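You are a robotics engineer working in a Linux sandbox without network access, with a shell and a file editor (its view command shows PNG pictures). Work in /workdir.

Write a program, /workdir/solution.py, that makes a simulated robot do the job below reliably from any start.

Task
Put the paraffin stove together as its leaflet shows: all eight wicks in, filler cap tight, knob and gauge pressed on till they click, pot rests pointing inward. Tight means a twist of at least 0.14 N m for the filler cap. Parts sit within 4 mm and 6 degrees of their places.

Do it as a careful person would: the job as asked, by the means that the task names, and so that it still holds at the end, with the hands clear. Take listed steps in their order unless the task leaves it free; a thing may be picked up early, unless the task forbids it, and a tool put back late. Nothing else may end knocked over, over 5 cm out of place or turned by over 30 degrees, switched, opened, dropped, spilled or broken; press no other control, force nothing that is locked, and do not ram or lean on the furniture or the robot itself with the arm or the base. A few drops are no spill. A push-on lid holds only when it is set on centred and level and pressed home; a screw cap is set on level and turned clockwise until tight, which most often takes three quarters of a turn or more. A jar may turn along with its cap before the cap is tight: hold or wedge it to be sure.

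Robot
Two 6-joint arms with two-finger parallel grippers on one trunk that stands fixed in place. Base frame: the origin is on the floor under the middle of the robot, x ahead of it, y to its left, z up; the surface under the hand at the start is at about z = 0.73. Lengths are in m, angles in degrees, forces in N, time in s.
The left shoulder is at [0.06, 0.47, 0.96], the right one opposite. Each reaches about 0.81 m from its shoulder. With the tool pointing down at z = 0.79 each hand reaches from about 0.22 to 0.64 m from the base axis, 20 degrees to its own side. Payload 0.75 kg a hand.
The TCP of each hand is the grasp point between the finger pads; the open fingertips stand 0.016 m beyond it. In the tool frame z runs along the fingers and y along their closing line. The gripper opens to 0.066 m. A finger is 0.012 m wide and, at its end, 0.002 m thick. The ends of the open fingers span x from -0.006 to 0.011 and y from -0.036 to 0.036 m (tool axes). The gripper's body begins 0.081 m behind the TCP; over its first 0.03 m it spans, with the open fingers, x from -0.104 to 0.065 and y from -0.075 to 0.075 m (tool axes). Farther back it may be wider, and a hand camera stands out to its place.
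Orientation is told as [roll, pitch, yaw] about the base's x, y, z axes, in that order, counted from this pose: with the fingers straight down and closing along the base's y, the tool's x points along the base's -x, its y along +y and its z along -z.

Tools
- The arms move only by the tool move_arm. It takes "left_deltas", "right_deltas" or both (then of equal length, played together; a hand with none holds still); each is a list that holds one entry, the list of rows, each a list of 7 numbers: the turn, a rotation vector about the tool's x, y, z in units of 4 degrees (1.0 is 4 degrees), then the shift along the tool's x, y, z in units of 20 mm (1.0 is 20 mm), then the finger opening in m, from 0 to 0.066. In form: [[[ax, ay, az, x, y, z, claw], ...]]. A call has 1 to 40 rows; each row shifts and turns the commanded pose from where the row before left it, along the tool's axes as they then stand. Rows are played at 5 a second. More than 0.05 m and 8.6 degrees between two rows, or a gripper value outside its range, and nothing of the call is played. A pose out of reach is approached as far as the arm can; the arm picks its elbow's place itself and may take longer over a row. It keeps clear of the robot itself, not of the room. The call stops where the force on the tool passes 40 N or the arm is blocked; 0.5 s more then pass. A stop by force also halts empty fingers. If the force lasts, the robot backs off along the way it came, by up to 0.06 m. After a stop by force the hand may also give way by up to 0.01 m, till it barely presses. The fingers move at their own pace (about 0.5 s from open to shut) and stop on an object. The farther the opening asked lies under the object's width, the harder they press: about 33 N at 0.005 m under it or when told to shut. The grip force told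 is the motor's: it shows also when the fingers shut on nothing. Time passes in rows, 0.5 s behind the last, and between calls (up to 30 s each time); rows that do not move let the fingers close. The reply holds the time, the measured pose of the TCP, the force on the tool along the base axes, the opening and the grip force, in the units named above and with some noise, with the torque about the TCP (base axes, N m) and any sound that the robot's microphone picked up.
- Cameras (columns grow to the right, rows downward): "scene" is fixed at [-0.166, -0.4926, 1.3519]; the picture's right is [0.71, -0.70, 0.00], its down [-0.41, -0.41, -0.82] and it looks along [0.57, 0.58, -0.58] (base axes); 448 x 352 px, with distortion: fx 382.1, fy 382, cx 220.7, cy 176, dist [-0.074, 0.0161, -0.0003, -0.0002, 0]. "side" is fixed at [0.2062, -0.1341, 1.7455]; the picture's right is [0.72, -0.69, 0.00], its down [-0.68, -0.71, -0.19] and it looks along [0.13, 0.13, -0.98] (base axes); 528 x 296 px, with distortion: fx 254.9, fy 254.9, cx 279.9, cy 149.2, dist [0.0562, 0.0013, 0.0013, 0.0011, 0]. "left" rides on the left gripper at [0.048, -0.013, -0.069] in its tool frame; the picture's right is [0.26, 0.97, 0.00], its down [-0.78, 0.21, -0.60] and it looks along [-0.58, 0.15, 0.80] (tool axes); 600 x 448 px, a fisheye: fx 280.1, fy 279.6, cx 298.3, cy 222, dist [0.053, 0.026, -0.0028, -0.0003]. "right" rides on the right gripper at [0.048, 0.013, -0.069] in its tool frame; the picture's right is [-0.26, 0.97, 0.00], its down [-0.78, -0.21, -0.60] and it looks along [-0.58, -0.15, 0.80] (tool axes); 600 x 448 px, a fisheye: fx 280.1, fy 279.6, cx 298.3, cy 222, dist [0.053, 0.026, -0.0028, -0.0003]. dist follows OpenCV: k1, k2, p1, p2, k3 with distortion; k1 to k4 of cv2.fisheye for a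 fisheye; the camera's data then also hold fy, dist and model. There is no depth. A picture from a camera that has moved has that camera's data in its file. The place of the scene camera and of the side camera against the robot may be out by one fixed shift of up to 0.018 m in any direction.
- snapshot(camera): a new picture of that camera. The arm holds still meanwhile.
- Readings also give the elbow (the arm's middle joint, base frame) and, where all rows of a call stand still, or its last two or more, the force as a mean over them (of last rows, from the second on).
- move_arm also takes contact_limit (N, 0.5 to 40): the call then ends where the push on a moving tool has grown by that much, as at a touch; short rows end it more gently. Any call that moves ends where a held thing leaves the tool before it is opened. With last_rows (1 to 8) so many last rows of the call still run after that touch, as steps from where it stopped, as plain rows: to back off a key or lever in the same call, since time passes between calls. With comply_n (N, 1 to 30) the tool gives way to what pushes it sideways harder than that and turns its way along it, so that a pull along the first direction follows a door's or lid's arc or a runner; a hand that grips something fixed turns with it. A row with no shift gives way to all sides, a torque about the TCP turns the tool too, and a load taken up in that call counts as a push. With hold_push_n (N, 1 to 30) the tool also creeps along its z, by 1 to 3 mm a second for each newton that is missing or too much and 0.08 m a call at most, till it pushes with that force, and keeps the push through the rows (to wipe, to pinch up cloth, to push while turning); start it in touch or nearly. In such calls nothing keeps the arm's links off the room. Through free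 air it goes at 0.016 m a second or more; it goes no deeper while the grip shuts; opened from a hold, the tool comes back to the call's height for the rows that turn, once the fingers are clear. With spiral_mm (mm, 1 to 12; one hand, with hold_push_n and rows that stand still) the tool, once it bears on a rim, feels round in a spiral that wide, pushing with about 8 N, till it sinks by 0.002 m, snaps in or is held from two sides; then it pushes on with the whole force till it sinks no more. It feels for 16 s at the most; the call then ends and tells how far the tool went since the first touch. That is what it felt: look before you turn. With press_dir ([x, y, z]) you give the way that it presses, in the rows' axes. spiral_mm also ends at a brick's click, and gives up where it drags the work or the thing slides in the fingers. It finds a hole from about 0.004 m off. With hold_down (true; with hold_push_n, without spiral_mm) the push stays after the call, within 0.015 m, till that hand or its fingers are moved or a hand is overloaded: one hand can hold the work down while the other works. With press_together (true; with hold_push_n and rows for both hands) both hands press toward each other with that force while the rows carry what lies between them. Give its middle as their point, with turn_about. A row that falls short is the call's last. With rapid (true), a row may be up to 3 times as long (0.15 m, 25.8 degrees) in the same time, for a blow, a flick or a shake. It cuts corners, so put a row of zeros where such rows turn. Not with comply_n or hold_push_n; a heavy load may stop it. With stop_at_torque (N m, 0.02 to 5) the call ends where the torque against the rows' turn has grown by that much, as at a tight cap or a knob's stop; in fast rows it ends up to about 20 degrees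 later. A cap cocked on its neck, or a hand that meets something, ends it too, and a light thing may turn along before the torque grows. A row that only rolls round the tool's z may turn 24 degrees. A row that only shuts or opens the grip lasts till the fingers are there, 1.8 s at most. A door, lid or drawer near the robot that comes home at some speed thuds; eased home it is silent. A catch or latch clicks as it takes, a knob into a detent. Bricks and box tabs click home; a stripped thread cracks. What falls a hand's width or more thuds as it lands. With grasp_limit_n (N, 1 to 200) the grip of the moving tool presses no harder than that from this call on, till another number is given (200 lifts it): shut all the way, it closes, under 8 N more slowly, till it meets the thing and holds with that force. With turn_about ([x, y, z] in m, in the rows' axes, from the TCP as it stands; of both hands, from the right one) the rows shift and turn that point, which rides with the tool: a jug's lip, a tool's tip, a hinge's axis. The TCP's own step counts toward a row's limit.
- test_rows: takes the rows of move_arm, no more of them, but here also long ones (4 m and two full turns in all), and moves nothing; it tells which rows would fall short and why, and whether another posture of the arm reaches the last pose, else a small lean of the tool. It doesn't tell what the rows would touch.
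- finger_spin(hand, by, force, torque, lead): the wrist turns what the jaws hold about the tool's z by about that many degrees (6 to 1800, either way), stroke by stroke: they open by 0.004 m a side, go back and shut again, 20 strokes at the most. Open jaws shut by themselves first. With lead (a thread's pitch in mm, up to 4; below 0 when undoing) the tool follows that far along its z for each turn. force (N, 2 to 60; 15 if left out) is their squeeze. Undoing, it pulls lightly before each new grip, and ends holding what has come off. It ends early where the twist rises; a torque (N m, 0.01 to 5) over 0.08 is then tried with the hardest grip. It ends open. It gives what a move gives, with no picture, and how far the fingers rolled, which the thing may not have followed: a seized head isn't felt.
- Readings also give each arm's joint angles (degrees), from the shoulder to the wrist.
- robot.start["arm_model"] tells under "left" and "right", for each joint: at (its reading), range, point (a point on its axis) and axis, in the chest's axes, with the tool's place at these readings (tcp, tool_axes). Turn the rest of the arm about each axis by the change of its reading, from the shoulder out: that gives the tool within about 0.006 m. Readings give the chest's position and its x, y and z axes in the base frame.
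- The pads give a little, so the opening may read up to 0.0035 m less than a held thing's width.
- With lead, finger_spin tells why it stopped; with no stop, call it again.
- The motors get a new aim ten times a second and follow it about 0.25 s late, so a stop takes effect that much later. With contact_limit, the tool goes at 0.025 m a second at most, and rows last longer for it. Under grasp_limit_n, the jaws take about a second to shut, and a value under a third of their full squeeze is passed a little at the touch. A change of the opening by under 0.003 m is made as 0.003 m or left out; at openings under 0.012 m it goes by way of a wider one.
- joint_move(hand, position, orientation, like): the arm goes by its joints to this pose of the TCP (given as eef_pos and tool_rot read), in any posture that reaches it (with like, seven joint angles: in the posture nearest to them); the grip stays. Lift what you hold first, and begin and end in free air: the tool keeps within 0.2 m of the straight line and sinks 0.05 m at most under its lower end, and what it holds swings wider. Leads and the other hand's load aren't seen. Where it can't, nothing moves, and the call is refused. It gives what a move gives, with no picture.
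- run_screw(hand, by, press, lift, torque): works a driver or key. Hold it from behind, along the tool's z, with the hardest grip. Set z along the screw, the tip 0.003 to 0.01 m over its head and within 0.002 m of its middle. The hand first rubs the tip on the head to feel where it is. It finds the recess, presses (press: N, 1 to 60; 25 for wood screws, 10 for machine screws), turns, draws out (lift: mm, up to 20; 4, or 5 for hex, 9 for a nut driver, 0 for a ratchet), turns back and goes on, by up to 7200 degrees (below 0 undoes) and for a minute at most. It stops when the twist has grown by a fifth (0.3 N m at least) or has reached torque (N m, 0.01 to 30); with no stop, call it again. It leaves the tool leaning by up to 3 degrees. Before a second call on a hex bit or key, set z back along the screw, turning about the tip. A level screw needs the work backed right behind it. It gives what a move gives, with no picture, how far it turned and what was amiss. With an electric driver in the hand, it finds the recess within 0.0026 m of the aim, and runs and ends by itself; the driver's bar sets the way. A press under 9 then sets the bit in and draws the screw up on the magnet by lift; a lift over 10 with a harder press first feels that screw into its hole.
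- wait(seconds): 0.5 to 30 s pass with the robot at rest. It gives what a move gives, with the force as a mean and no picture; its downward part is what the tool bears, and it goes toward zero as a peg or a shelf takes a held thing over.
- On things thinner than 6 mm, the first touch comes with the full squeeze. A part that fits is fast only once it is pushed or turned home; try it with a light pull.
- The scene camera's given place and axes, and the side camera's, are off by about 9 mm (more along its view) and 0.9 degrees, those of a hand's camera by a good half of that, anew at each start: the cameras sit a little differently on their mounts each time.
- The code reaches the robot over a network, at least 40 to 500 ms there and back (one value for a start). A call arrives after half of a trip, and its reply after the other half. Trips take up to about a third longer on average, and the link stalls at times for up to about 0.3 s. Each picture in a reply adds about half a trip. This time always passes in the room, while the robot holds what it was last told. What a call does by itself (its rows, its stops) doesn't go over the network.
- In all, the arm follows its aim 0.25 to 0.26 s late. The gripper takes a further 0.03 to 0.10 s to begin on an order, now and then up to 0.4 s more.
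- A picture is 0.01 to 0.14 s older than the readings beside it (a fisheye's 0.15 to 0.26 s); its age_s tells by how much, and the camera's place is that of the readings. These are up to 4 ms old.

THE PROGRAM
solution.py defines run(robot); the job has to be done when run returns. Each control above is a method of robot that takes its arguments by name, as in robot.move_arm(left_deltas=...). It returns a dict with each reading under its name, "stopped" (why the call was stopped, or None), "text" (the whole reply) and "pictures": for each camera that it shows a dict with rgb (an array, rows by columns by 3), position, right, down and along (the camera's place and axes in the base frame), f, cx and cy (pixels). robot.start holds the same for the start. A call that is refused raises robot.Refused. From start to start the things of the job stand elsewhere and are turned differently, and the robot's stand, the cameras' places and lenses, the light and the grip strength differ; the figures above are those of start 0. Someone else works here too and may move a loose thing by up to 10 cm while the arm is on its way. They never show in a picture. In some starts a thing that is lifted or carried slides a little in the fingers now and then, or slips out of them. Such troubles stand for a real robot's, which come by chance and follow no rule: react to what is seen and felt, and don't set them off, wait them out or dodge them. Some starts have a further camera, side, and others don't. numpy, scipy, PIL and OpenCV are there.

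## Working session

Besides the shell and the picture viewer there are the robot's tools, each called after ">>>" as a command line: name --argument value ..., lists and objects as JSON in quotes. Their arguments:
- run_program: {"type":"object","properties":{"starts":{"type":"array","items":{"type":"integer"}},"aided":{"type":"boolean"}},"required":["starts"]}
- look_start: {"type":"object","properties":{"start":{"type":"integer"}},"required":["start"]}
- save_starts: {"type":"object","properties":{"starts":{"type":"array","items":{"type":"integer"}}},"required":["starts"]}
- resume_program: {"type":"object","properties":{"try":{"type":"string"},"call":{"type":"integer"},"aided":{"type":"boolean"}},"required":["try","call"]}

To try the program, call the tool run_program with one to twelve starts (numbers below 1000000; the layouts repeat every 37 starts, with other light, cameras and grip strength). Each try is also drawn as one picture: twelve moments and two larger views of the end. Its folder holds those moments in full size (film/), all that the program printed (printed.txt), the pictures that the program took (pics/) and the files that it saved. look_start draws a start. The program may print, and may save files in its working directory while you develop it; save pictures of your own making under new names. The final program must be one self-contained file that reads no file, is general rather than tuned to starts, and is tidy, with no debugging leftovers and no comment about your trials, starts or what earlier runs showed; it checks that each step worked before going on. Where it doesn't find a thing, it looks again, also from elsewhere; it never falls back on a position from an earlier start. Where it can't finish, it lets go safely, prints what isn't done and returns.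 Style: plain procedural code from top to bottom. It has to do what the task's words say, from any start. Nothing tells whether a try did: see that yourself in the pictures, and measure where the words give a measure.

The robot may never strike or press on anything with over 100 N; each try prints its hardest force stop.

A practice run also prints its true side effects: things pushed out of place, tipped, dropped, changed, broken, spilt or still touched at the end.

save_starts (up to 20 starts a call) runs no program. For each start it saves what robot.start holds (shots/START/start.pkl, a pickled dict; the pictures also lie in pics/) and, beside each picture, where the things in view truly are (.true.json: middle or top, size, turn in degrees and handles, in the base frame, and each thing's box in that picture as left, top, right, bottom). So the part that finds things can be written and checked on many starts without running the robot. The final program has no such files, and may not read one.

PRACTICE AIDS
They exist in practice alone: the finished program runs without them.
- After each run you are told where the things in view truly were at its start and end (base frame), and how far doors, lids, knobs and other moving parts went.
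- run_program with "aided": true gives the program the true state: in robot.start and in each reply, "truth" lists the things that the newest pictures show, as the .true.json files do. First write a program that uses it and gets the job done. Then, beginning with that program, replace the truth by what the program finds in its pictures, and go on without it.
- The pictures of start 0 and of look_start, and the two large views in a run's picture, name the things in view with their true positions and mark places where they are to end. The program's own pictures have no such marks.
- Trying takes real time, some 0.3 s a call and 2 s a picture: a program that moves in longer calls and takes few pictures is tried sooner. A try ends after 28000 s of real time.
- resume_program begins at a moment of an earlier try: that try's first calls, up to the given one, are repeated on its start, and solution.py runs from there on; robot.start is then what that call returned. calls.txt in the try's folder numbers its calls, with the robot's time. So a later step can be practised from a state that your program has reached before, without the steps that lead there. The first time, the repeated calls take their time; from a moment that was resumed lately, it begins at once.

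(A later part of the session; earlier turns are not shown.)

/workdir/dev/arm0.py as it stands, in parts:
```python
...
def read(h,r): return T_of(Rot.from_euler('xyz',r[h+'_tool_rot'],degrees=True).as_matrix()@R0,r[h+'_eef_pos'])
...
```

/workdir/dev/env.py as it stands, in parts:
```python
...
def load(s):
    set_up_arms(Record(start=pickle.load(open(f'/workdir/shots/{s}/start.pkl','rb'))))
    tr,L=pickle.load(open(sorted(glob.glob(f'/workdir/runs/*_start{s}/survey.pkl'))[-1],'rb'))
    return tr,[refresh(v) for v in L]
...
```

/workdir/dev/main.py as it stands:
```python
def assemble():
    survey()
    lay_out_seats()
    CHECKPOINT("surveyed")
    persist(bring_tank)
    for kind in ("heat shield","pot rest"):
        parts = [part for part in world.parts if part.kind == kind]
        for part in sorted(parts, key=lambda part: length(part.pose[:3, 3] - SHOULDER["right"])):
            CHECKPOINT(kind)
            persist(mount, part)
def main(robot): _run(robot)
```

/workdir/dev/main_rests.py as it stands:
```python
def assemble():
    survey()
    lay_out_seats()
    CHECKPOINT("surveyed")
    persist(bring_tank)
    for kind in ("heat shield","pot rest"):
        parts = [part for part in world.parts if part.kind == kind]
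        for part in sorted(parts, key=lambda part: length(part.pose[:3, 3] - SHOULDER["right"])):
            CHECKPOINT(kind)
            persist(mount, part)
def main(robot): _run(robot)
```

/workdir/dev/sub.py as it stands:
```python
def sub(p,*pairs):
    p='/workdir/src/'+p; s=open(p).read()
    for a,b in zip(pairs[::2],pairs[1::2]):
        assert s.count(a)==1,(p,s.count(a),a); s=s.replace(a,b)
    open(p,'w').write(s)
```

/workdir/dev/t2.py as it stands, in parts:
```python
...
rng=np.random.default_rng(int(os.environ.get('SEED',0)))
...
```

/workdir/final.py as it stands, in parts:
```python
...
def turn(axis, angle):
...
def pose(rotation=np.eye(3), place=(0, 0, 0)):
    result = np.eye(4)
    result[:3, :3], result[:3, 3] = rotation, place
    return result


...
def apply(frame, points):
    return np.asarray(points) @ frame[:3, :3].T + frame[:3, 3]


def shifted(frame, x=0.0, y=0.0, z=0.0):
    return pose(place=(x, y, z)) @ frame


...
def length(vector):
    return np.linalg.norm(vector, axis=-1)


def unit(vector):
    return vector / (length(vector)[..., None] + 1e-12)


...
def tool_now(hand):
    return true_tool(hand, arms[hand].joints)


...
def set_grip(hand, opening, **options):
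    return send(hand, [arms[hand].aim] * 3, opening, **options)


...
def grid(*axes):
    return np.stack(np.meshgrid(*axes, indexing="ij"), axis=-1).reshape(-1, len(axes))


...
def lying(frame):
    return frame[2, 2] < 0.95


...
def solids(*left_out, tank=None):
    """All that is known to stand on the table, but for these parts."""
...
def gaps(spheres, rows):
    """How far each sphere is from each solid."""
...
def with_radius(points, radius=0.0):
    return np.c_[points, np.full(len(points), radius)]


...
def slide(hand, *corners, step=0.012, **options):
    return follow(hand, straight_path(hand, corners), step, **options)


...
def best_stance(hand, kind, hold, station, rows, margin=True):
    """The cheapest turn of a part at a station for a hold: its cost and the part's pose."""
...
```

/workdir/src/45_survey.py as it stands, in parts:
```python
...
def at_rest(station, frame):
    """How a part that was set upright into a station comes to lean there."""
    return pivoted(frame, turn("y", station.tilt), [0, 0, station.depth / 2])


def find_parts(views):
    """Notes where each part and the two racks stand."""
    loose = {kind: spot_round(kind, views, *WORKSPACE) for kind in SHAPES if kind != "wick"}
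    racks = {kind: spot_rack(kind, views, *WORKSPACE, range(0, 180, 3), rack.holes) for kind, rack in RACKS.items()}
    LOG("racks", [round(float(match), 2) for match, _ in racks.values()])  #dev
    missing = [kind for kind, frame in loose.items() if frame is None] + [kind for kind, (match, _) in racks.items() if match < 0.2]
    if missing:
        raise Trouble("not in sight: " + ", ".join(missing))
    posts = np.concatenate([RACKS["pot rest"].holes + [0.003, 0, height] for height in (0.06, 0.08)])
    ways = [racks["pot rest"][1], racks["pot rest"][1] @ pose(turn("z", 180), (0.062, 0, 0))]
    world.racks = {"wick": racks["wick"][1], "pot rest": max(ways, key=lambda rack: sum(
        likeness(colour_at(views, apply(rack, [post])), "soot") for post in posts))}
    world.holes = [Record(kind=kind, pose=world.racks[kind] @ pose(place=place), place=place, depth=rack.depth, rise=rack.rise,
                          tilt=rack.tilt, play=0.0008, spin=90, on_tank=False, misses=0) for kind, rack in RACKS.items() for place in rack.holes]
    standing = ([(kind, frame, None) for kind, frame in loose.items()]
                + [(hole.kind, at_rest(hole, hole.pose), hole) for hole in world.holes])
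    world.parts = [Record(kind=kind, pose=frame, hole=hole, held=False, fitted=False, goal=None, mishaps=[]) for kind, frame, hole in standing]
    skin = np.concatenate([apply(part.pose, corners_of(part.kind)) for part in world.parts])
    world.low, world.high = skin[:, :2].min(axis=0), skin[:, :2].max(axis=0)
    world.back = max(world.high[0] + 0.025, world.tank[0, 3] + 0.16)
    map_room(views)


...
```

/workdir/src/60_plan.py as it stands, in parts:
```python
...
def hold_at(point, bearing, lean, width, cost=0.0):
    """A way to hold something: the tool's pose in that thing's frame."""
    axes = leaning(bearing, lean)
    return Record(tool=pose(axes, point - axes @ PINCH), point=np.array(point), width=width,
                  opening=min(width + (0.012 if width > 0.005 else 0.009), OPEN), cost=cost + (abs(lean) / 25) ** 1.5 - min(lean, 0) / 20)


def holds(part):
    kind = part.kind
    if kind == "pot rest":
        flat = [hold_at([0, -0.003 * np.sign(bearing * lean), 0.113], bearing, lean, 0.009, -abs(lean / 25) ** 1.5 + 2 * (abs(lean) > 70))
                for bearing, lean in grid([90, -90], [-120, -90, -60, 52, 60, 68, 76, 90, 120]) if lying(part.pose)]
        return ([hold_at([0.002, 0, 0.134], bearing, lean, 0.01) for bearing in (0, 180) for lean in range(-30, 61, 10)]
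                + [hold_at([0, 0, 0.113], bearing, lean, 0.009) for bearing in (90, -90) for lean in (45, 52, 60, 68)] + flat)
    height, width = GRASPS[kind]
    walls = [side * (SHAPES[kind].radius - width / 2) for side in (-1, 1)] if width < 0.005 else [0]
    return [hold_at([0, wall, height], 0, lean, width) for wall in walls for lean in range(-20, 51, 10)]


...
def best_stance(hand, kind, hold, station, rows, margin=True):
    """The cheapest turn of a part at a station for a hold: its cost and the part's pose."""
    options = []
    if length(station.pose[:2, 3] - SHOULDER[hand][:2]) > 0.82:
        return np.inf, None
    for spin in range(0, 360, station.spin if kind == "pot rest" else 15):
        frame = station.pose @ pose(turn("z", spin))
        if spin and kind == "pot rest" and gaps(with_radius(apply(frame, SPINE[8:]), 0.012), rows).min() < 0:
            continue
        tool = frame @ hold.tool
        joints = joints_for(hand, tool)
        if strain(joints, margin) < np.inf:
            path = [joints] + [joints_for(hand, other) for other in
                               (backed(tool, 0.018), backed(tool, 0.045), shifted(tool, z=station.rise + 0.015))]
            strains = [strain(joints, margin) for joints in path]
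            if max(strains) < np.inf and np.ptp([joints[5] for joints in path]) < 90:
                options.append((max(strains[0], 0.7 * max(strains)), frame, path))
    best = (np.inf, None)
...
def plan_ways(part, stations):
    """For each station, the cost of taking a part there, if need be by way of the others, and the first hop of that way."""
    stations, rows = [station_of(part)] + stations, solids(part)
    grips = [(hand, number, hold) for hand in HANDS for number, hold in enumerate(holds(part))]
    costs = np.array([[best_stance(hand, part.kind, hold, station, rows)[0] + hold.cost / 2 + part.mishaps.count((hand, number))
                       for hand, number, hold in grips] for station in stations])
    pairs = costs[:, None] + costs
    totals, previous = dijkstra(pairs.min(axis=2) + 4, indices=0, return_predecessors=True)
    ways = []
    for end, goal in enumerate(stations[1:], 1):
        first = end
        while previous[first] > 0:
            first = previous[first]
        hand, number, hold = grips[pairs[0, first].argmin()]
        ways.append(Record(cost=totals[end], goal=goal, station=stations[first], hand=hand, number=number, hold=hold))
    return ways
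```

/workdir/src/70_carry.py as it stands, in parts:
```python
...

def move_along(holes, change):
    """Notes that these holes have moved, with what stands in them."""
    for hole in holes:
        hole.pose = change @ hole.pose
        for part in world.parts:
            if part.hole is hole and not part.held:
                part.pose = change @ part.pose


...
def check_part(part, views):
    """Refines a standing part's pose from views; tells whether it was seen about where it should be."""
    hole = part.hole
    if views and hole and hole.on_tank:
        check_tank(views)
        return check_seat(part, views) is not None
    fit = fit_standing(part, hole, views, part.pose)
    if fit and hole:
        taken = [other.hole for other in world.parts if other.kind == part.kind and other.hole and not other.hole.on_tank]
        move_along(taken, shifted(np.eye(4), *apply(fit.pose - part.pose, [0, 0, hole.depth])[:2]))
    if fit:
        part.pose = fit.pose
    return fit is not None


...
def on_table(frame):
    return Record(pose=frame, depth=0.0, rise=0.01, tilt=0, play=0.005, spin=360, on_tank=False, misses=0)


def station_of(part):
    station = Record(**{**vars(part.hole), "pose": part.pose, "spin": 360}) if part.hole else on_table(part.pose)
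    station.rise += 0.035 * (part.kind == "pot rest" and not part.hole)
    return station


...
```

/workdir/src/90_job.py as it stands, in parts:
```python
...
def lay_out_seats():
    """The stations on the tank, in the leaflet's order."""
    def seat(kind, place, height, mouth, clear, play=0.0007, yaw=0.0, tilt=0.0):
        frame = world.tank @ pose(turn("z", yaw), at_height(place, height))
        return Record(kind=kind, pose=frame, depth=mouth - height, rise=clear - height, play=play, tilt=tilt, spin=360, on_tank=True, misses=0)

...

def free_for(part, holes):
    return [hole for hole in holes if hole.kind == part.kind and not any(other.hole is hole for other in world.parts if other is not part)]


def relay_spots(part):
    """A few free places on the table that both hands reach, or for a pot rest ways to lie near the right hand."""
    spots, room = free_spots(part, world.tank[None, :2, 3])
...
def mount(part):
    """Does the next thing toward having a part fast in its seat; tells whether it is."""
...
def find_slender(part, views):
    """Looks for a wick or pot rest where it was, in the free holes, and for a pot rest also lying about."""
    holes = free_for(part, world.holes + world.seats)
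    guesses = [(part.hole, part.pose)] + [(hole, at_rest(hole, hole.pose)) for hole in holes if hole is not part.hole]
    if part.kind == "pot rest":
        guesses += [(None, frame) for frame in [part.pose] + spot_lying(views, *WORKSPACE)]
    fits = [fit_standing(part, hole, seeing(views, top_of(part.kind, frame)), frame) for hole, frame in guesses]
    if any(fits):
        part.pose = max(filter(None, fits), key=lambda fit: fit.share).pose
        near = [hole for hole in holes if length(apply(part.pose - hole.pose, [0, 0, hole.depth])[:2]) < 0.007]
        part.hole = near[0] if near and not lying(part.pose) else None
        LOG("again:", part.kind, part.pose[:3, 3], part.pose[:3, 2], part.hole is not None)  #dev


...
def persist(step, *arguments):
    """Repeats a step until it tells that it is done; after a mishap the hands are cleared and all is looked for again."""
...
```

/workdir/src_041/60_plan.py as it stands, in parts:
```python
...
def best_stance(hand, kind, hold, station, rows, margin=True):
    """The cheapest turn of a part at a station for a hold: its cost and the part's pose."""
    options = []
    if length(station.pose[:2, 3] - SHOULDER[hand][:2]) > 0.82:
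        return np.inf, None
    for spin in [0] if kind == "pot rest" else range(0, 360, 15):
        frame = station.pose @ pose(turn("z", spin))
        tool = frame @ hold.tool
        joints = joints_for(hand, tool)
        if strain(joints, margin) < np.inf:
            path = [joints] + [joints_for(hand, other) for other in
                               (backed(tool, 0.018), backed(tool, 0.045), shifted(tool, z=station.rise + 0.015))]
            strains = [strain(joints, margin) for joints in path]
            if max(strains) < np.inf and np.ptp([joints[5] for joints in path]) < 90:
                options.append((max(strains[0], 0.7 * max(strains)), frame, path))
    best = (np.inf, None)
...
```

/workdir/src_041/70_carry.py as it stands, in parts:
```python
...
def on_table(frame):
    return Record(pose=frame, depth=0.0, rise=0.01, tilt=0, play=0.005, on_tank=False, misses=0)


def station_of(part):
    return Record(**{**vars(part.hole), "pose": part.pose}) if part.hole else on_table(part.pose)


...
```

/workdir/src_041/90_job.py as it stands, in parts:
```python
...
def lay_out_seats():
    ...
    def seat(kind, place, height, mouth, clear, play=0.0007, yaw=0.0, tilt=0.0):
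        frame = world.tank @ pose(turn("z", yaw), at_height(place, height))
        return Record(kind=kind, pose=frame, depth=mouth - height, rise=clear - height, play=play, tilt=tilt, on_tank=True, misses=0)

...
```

```bash
cd /workdir; cat > dev/t3.py <<'EOF'
exec(open('/workdir/dev/t2.py').read().split('MISHAPS')[0])
_hop=hop
def hop(part,way):
    print(' %s%.0f/%d%s'%(way.hand[0],way.cost,np.degrees(np.arccos(-way.hold.tool[2,2])),'' if way.station is way.goal else '>' if way.station.depth else '_'),end='') if LOUD else None
    s=way.station; st=best_stance(way.hand,part.kind,way.hold,s,solids(part))[1]; part.pose=st if st is not None else s.pose; part.hole=s if s.depth else None
    return True
world.robot=Record(Refused=Trouble)
import copy,io,contextlib
for s in map(int,sys.argv[1:]):
    a,w=pickle.load(open(f'/workdir/dev/worlds/{s}.pkl','rb')); arms.update(a); vars(world).update(w)
    LOUD=False
    with contextlib.redirect_stdout(io.StringIO()):
        lay_out_seats(); persist(bring_tank)
    for kind in dict.fromkeys(seat.kind for seat in world.seats):
        if kind!='pot rest':
            for part,seat in zip([p for p in world.parts if p.kind==kind],[x for x in world.seats if x.kind==kind]): part.pose=seat.pose; part.hole=seat; part.fitted=True
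    base=pickle.dumps({k:v for k,v in vars(world).items() if k!='robot'}); LOUD=True
    for trial in range(4):
        vars(world).update(pickle.loads(base))
        part=[p for p in world.parts if p.kind=='pot rest'][rng.integers(4)]
        while True:
            c=part.pose[:2,3]*(u:=rng.uniform(0,1))+(1-u)*world.tank[:2,3]+rng.normal(0,0.07,2)
            fr=pose(turn('z',rng.uniform(0,360)),(*c,TABLE))@FLAT[rng.integers(2)]
            if gaps(with_radius(apply(fr,SPINE),0.005),solids(part)).min()>0.003: break
        part.pose=fr; part.hole=None; t0=time.time()
        print(s,c,end='')
        try:
            for k in range(6):
                if mount(part): break
        except Trouble as e: print(' !!!',e,end='')
        print(' (%.0fs)'%(time.time()-t0),flush=True)
EOF
(python3 dev/t3.py 0 1 2 3 4 5 > /tmp/t2a.txt 2>&1 &) ; timeout 550 python3 dev/t3.py 12 13 14 15 16 17 > /tmp/t2b.txt 2>&1; sleep 10; cat /tmp/t2a.txt /tmp/t2b.txt | cut -c1-220
```

```text
0 [ 0.52 -0.39] r11/59> r6/29 (0s)
0 [ 0.46 -0.24] r11/59> r6/29 (1s)
0 [ 0.55 -0.15] !!! no hand can take the pot rest to its place (1s)
0 [ 0.53 -0.09] r18/68> l10/0> r6/29 (2s)
1 [ 0.66 -0.16] !!! no hand can take the pot rest to its place (1s)
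1 [ 0.59 -0.28] r17/90> r9/10> l4/0 (2s)
1 [ 0.7  -0.23] !!! no hand can take the pot rest to its place (1s)
1 [0.34 0.22] l16/90> l6/40 (1s)
2 [ 0.53 -0.46] r12/68> l8/19 (1s)
2 [ 0.49 -0.13] r17/90> l8/19 (2s)
2 [ 0.45 -0.4 ] r12/59> r8/50 (2s)
2 [ 0.48 -0.14] r14/90> l8/19 (1s)
3 [ 0.58 -0.06] !!! no hand can take the pot rest to its place (1s)
3 [ 0.49 -0.03] r16/59> l6/10 (1s)
3 [ 0.57 -0.03] !!! no hand can take the pot rest to its place (1s)
3 [ 0.43 -0.07] r17/90> l6/10 (1s)
4 [0.55 0.06] l27/119_ l11/68> l6/29 (2s)
4 [ 0.46 -0.15] !!! no hand can take the pot rest to its place (1s)
4 [ 0.57 -0.08] !!! no hand can take the pot rest to its place (1s)
4 [ 0.54 -0.07] !!! no hand can take the pot rest to its place (1s)
5 [0.48 0.1 ] !!! no hand can take the pot rest to its place (1s)
5 [ 0.49 -0.02] !!! no hand can take the pot rest to its place (1s)
5 [ 0.49 -0.32] r12/68> l5/10 (2s)
5 [ 0.48 -0.02] !!! no hand can take the pot rest to its place (1s)
12 [0.59 0.07] !!! no hand can take the pot rest to its place (1s)
12 [0.53 0.03] !!! no hand can take the pot rest to its place (1s)
12 [ 0.47 -0.17] r12/76> l5/0 (2s)
12 [0.3  0.31] l12/76> l4/10 (2s)
13 [ 0.46 -0.34] r16/59> r12/29> l6/29 (2s)
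13 [ 0.16 -0.02] r12/68> l9/52 (2s)
13 [ 0.55 -0.31] r23/90> r10/29> l4/0 (2s)
13 [ 0.57 -0.03] !!! no hand can take the pot rest to its place (2s)
14 [0.46 0.02] !!! no hand can take the pot rest to its place (1s)
14 [0.49 0.05] !!! no hand can take the pot rest to its place (1s)
14 [0.59 0.  ] !!! no hand can take the pot rest to its place (1s)
14 [0.32 0.27] !!! no hand can take the pot rest to its place (1s)
15 [0.49 0.26] l15/90> l6/29 (2s)
15 [ 0.69 -0.16] !!! no hand can take the pot rest to its place (1s)
15 [0.69 0.07] !!! no hand can take the pot rest to its place (1s)
15 [ 0.53 -0.24] r14/59> r16/19> r16/19> r16/19> r16/19> r16/19> (3s)
16 [ 0.45 -0.16] r14/90> l6/19 (1s)
16 [ 0.4  -0.24] r15/76> l6/19 (1s)
16 [ 0.64 -0.01] !!! no hand can take the pot rest to its place (1s)
16 [ 0.46 -0.06] r15/68> l6/19 (2s)
17 [0.18 0.1 ] !!! no hand can take the pot rest to its place (1s)
17 [0.47 0.01] !!! no hand can take the pot rest to its place (1s)
17 [0.53 0.04] !!! no hand can take the pot rest to its place (1s)
17 [0.47 0.03] !!! no hand can take the pot rest to its place (1s)
```

```bash
cd /workdir; cat > /tmp/e2.py <<'EOF'
import sys; sys.path.insert(0,'/workdir/dev')
from sub import sub
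sub('45_survey.py',
'''    world.holes = [Record(kind=kind, pose=world.racks[kind] @ pose(place=place), place=place, depth=rack.depth, rise=rack.rise,
                          tilt=rack.tilt, play=0.0008, spin=90, on_tank=False, misses=0) for kind, rack in RACKS.items() for place in rack.holes]
    standing = ([(kind, frame, None) for kind, frame in loose.items()]
                + [(hole.kind, at_rest(hole, hole.pose), hole) for hole in world.holes])
''','''    world.holes = [Record(kind=kind, pose=world.racks[kind] @ pose(turn("z", spin), place), place=place, depth=rack.depth, rise=rack.rise,
                          tilt=rack.tilt, play=0.0008, on_tank=False, misses=0)
                   for kind, spins in (("wick", [0]), ("pot rest", [0, 90, 180, 270]))
                   for rack in [RACKS[kind]] for spin in spins for place in rack.holes]
    standing = ([(kind, frame, None) for kind, frame in loose.items()]
                + [(hole.kind, at_rest(hole, hole.pose), hole) for hole in world.holes[:12]])
''')
sub('60_plan.py',
'''    for spin in range(0, 360, station.spin if kind == "pot rest" else 15):
        frame = station.pose @ pose(turn("z", spin))
        if spin and kind == "pot rest" and gaps(with_radius(apply(frame, SPINE[8:]), 0.012), rows).min() < 0:
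            continue
''','''    for spin in [0] if kind == "pot rest" else range(0, 360, 15):
        frame = station.pose @ pose(turn("z", spin))
''',
'''        flat = [hold_at([0, -0.003 * np.sign(bearing * lean), 0.113], bearing, lean, 0.009, -abs(lean / 25) ** 1.5 + 2 * (abs(lean) > 70))
                for bearing, lean in grid([90, -90], [-120, -90, -60, 52, 60, 68, 76, 90, 120]) if lying(part.pose)]
''','''        flat = [hold_at([0, -0.003 * np.sign(bearing), height], bearing, lean, 0.009, 40 * (0.113 - height) - (lean / 25) ** 1.5 + lean / 45)
                for height, bearing, lean in grid([0.113, 0.075, 0.04], [90, -90], [60, 68, 76, 90, 105, 120]) if lying(part.pose)]
''')
sub('70_carry.py',
'play=0.005, spin=360, on_tank','play=0.005, on_tank',
'''Record(**{**vars(part.hole), "pose": part.pose, "spin": 360})''','''Record(**{**vars(part.hole), "pose": part.pose})''',
'''        taken = [other.hole for other in world.parts if other.kind == part.kind and other.hole and not other.hole.on_tank]
''','''        taken = [other for other in world.holes if other.kind == part.kind and occupants(other)]
''',
'''def move_along(holes, change):''','''def occupants(hole):
    """The parts that stand in a hole or were just lifted out of it, whichever way they face."""
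    return [part for part in world.parts if part.hole and part.kind == hole.kind and length((part.hole.pose - hole.pose)[:3, 3]) < 0.01]


def move_along(holes, change):''')
sub('90_job.py',
'tilt=tilt, spin=360, on_tank','tilt=tilt, on_tank',
'''def free_for(part, holes):
    return [hole for hole in holes if hole.kind == part.kind and not any(other.hole is hole for other in world.parts if other is not part)]
''','''def free_for(part, holes):
    """The holes that can take a part; a pot rest's bar needs room in the rack, too."""
    holes = [hole for hole in holes if hole.kind == part.kind and all(other is part for other in occupants(hole))]
    return [hole for hole in holes if hole.on_tank or part.kind != "pot rest"
            or gaps(with_radius(apply(hole.pose, SPINE[8:]), 0.012), solids(part)).min() > 0]
''',
'''        near = [hole for hole in holes if length(apply(part.pose - hole.pose, [0, 0, hole.depth])[:2]) < 0.007]
        part.hole = near[0] if near and not lying(part.pose) else None
''','''        near = [hole for hole in holes if length(apply(part.pose - hole.pose, [0, 0, hole.depth])[:2]) < 0.007 and not lying(part.pose)]
        part.hole = max(near, key=lambda hole: hole.pose[:3, 0] @ part.pose[:3, 0], default=None)
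''')
EOF
python3 /tmp/e2.py; python3 - <<'EOF'
import pickle,glob,copy,numpy as np
exec(open('/workdir/dev/env.py').read())
for f in glob.glob('/workdir/dev/worlds/*.pkl'):
    a,w=pickle.load(open(f,'rb'))
    H=w['holes'][8:12]; w['holes']=w['holes'][:12]
    for sp in (90,180,270):
        for h in H:
            g=copy.copy(h); g.pose=h.pose@pose(turn('z',sp)); w['holes'].append(g)
    pickle.dump((a,w),open(f,'wb'))
EOF
(python3 dev/t3.py 0 1 2 3 4 5 > /tmp/t2a.txt 2>&1 &) ; timeout 550 python3 dev/t3.py 12 13 14 15 16 17 > /tmp/t2b.txt 2>&1; sleep 10; cat /tmp/t2a.txt /tmp/t2b.txt | cut -c1-220
```

```text
0 [ 0.52 -0.39] r13/59> r6/29 (2s)
0 [ 0.46 -0.24] r13/59> r6/29 (2s)
0 [ 0.55 -0.15] !!! no hand can take the pot rest to its place (2s)
0 [ 0.53 -0.09] r20/68> l10/0> r6/29 (3s)
1 [ 0.66 -0.16] !!! no hand can take the pot rest to its place (2s)
1 [ 0.59 -0.28] r17/90> r9/10> l4/0 (2s)
1 [ 0.7  -0.23] !!! no hand can take the pot rest to its place (2s)
1 [0.34 0.22] !!! no hand can take the pot rest to its place (2s)
2 [ 0.53 -0.46] r14/76> l7/19 (2s)
2 [ 0.49 -0.13] r17/90> l8/19 (2s)
2 [ 0.45 -0.4 ] r14/59> l7/19 (3s)
2 [ 0.48 -0.14] r15/90> l7/19 (2s)
3 [ 0.58 -0.06] !!! no hand can take the pot rest to its place (2s)
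3 [ 0.49 -0.03] r18/59> l6/10 (2s)
3 [ 0.57 -0.03] !!! no hand can take the pot rest to its place (2s)
3 [ 0.43 -0.07] r15/105> l6/10 (2s)
4 [0.55 0.06] l23/119_ l12/59> l6/29 (4s)
4 [ 0.46 -0.15] !!! no hand can take the pot rest to its place (2s)
4 [ 0.57 -0.08] !!! no hand can take the pot rest to its place (2s)
4 [ 0.54 -0.07] !!! no hand can take the pot rest to its place (2s)
5 [0.48 0.1 ] !!! no hand can take the pot rest to its place (2s)
5 [ 0.49 -0.02] !!! no hand can take the pot rest to its place (2s)
5 [ 0.49 -0.32] r13/59> l5/10 (3s)
5 [ 0.48 -0.02] r24/68> r10/10> l5/10 (2s)
12 [0.59 0.07] !!! no hand can take the pot rest to its place (2s)
12 [0.53 0.03] !!! no hand can take the pot rest to its place (2s)
12 [ 0.47 -0.17] r12/76> l5/0 (2s)
12 [0.3  0.31] l12/76> l4/10 (2s)
13 [ 0.46 -0.34] r20/59> r12/29> l6/29 (4s)
13 [ 0.16 -0.02] r14/76> l9/52 (4s)
13 [ 0.55 -0.31] !!! no hand can take the pot rest to its place (3s)
13 [ 0.57 -0.03] !!! no hand can take the pot rest to its place (3s)
14 [0.46 0.02] !!! no hand can take the pot rest to its place (2s)
14 [0.49 0.05] l24/119_ l12/59> l4/0 (4s)
14 [0.59 0.  ] !!! no hand can take the pot rest to its place (2s)
14 [0.32 0.27] !!! no hand can take the pot rest to its place (2s)
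15 [0.49 0.26] l15/90> l6/29 (2s)
15 [ 0.69 -0.16] !!! no hand can take the pot rest to its place (2s)
15 [0.69 0.07] !!! no hand can take the pot rest to its place (1s)
15 [ 0.53 -0.24] r17/59> r11/40> l4/0 (3s)
16 [ 0.45 -0.16] r14/90> l6/19 (2s)
16 [ 0.4  -0.24] r15/76> l6/19 (3s)
16 [ 0.64 -0.01] !!! no hand can take the pot rest to its place (2s)
16 [ 0.46 -0.06] r16/76> l6/19 (3s)
17 [0.18 0.1 ] l25/119_ l11/59> l5/19 (5s)
17 [0.47 0.01] !!! no hand can take the pot rest to its place (2s)
17 [0.53 0.04] !!! no hand can take the pot rest to its place (2s)
17 [0.47 0.03] !!! no hand can take the pot rest to its place (2s)
```

```bash
cd /workdir; cat > /tmp/e3.py <<'EOF'
import sys; sys.path.insert(0,'/workdir/dev')
from sub import sub
sub('60_plan.py',
'''    costs = np.array([[best_stance(hand, part.kind, hold, station, rows)[0] + hold.cost / 2 + part.mishaps.count((hand, number))
                       for hand, number, hold in grips] for station in stations])
''','''    tight = stations[0] if lying(part.pose) else None
    costs = np.array([[best_stance(hand, part.kind, hold, station, rows, station is not tight)[0] + hold.cost / 2
                       + part.mishaps.count((hand, number)) for hand, number, hold in grips] for station in stations])
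''')
EOF
python3 /tmp/e3.py
(python3 dev/t3.py 0 1 2 3 4 5 > /tmp/t2a.txt 2>&1 &) ; timeout 550 python3 dev/t3.py 12 13 14 15 16 17 > /tmp/t2b.txt 2>&1; sleep 10; cat /tmp/t2a.txt /tmp/t2b.txt | cut -c1-220
```

```text
0 [ 0.52 -0.39] r13/59> r6/29 (3s)
0 [ 0.46 -0.24] r13/59> r6/29 (3s)
0 [ 0.55 -0.15] !!! no hand can take the pot rest to its place (2s)
0 [ 0.53 -0.09] r20/68> l10/0> r6/29 (3s)
1 [ 0.66 -0.16] !!! no hand can take the pot rest to its place (2s)
1 [ 0.59 -0.28] r17/90> r9/10> l4/0 (3s)
1 [ 0.7  -0.23] !!! no hand can take the pot rest to its place (2s)
1 [0.34 0.22] !!! no hand can take the pot rest to its place (2s)
2 [ 0.53 -0.46] r14/76> l7/19 (2s)
2 [ 0.49 -0.13] r17/90> l8/19 (2s)
2 [ 0.45 -0.4 ] r14/59> l7/19 (2s)
2 [ 0.48 -0.14] r15/90> l7/19 (2s)
3 [ 0.58 -0.06] !!! no hand can take the pot rest to its place (2s)
3 [ 0.49 -0.03] r18/59> l6/10 (2s)
3 [ 0.57 -0.03] !!! no hand can take the pot rest to its place (2s)
3 [ 0.43 -0.07] r15/105> l6/10 (2s)
4 [0.55 0.06] l23/119_ l12/59> l6/29 (4s)
4 [ 0.46 -0.15] r20/90> r7/40 (2s)
4 [ 0.57 -0.08] !!! no hand can take the pot rest to its place (2s)
4 [ 0.54 -0.07] !!! no hand can take the pot rest to its place (2s)
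5 [0.48 0.1 ] !!! no hand can take the pot rest to its place (2s)
5 [ 0.49 -0.02] !!! no hand can take the pot rest to its place (2s)
5 [ 0.49 -0.32] r13/59> l5/10 (2s)
5 [ 0.48 -0.02] r23/59> r8/40 (2s)
12 [0.59 0.07] !!! no hand can take the pot rest to its place (2s)
12 [0.53 0.03] !!! no hand can take the pot rest to its place (2s)
12 [ 0.47 -0.17] r12/76> l5/0 (2s)
12 [0.3  0.31] l12/76> l4/10 (3s)
13 [ 0.46 -0.34] r20/59> r12/29> l6/29 (4s)
13 [ 0.16 -0.02] r14/76> l9/52 (3s)
13 [ 0.55 -0.31] !!! no hand can take the pot rest to its place (3s)
13 [ 0.57 -0.03] !!! no hand can take the pot rest to its place (3s)
14 [0.46 0.02] !!! no hand can take the pot rest to its place (2s)
14 [0.49 0.05] l23/105_ l12/59> l4/0 (4s)
14 [0.59 0.  ] !!! no hand can take the pot rest to its place (2s)
14 [0.32 0.27] l12/59> l4/0 (2s)
15 [0.49 0.26] l15/90> l6/29 (2s)
15 [ 0.69 -0.16] !!! no hand can take the pot rest to its place (2s)
15 [0.69 0.07] !!! no hand can take the pot rest to its place (2s)
15 [ 0.53 -0.24] r17/59> r11/40> l4/0 (2s)
16 [ 0.45 -0.16] r14/90> l6/19 (2s)
16 [ 0.4  -0.24] r14/68> l6/19 (2s)
16 [ 0.64 -0.01] !!! no hand can take the pot rest to its place (2s)
16 [ 0.46 -0.06] r16/76> l6/19 (2s)
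17 [0.18 0.1 ] l15/59> l5/19 (2s)
17 [0.47 0.01] !!! no hand can take the pot rest to its place (2s)
17 [0.53 0.04] !!! no hand can take the pot rest to its place (2s)
17 [0.47 0.03] l13/59> l5/19 (2s)
```

```bash
cd /workdir; cat > dev/main_drop.py <<'EOF'
exec(open('/workdir/dev/main_rests.py').read())
_pick=pick; _n=[0]; _rng=np.random.default_rng(START)
def pick(part,hand,hold):
    _pick(part,hand,hold)
    if part.kind=='pot rest' and START>=100 and not lying(part.pose):
        _n[0]+=1
        if _n[0] in (1,4):
            d=unit(world.tank[:2,3]-part.pose[:2,3])*_rng.uniform(0.0,0.07)+_rng.normal(0,0.008,2)
            try: slide(hand,shifted(tool_now(hand),*d,0.01))
            except Trouble: pass
            LOG('DROP',d); set_grip(hand,0.03); set_grip(hand,0)
EOF
cp dev/main_drop.py dev/main.py
```

```text
(no output)
```

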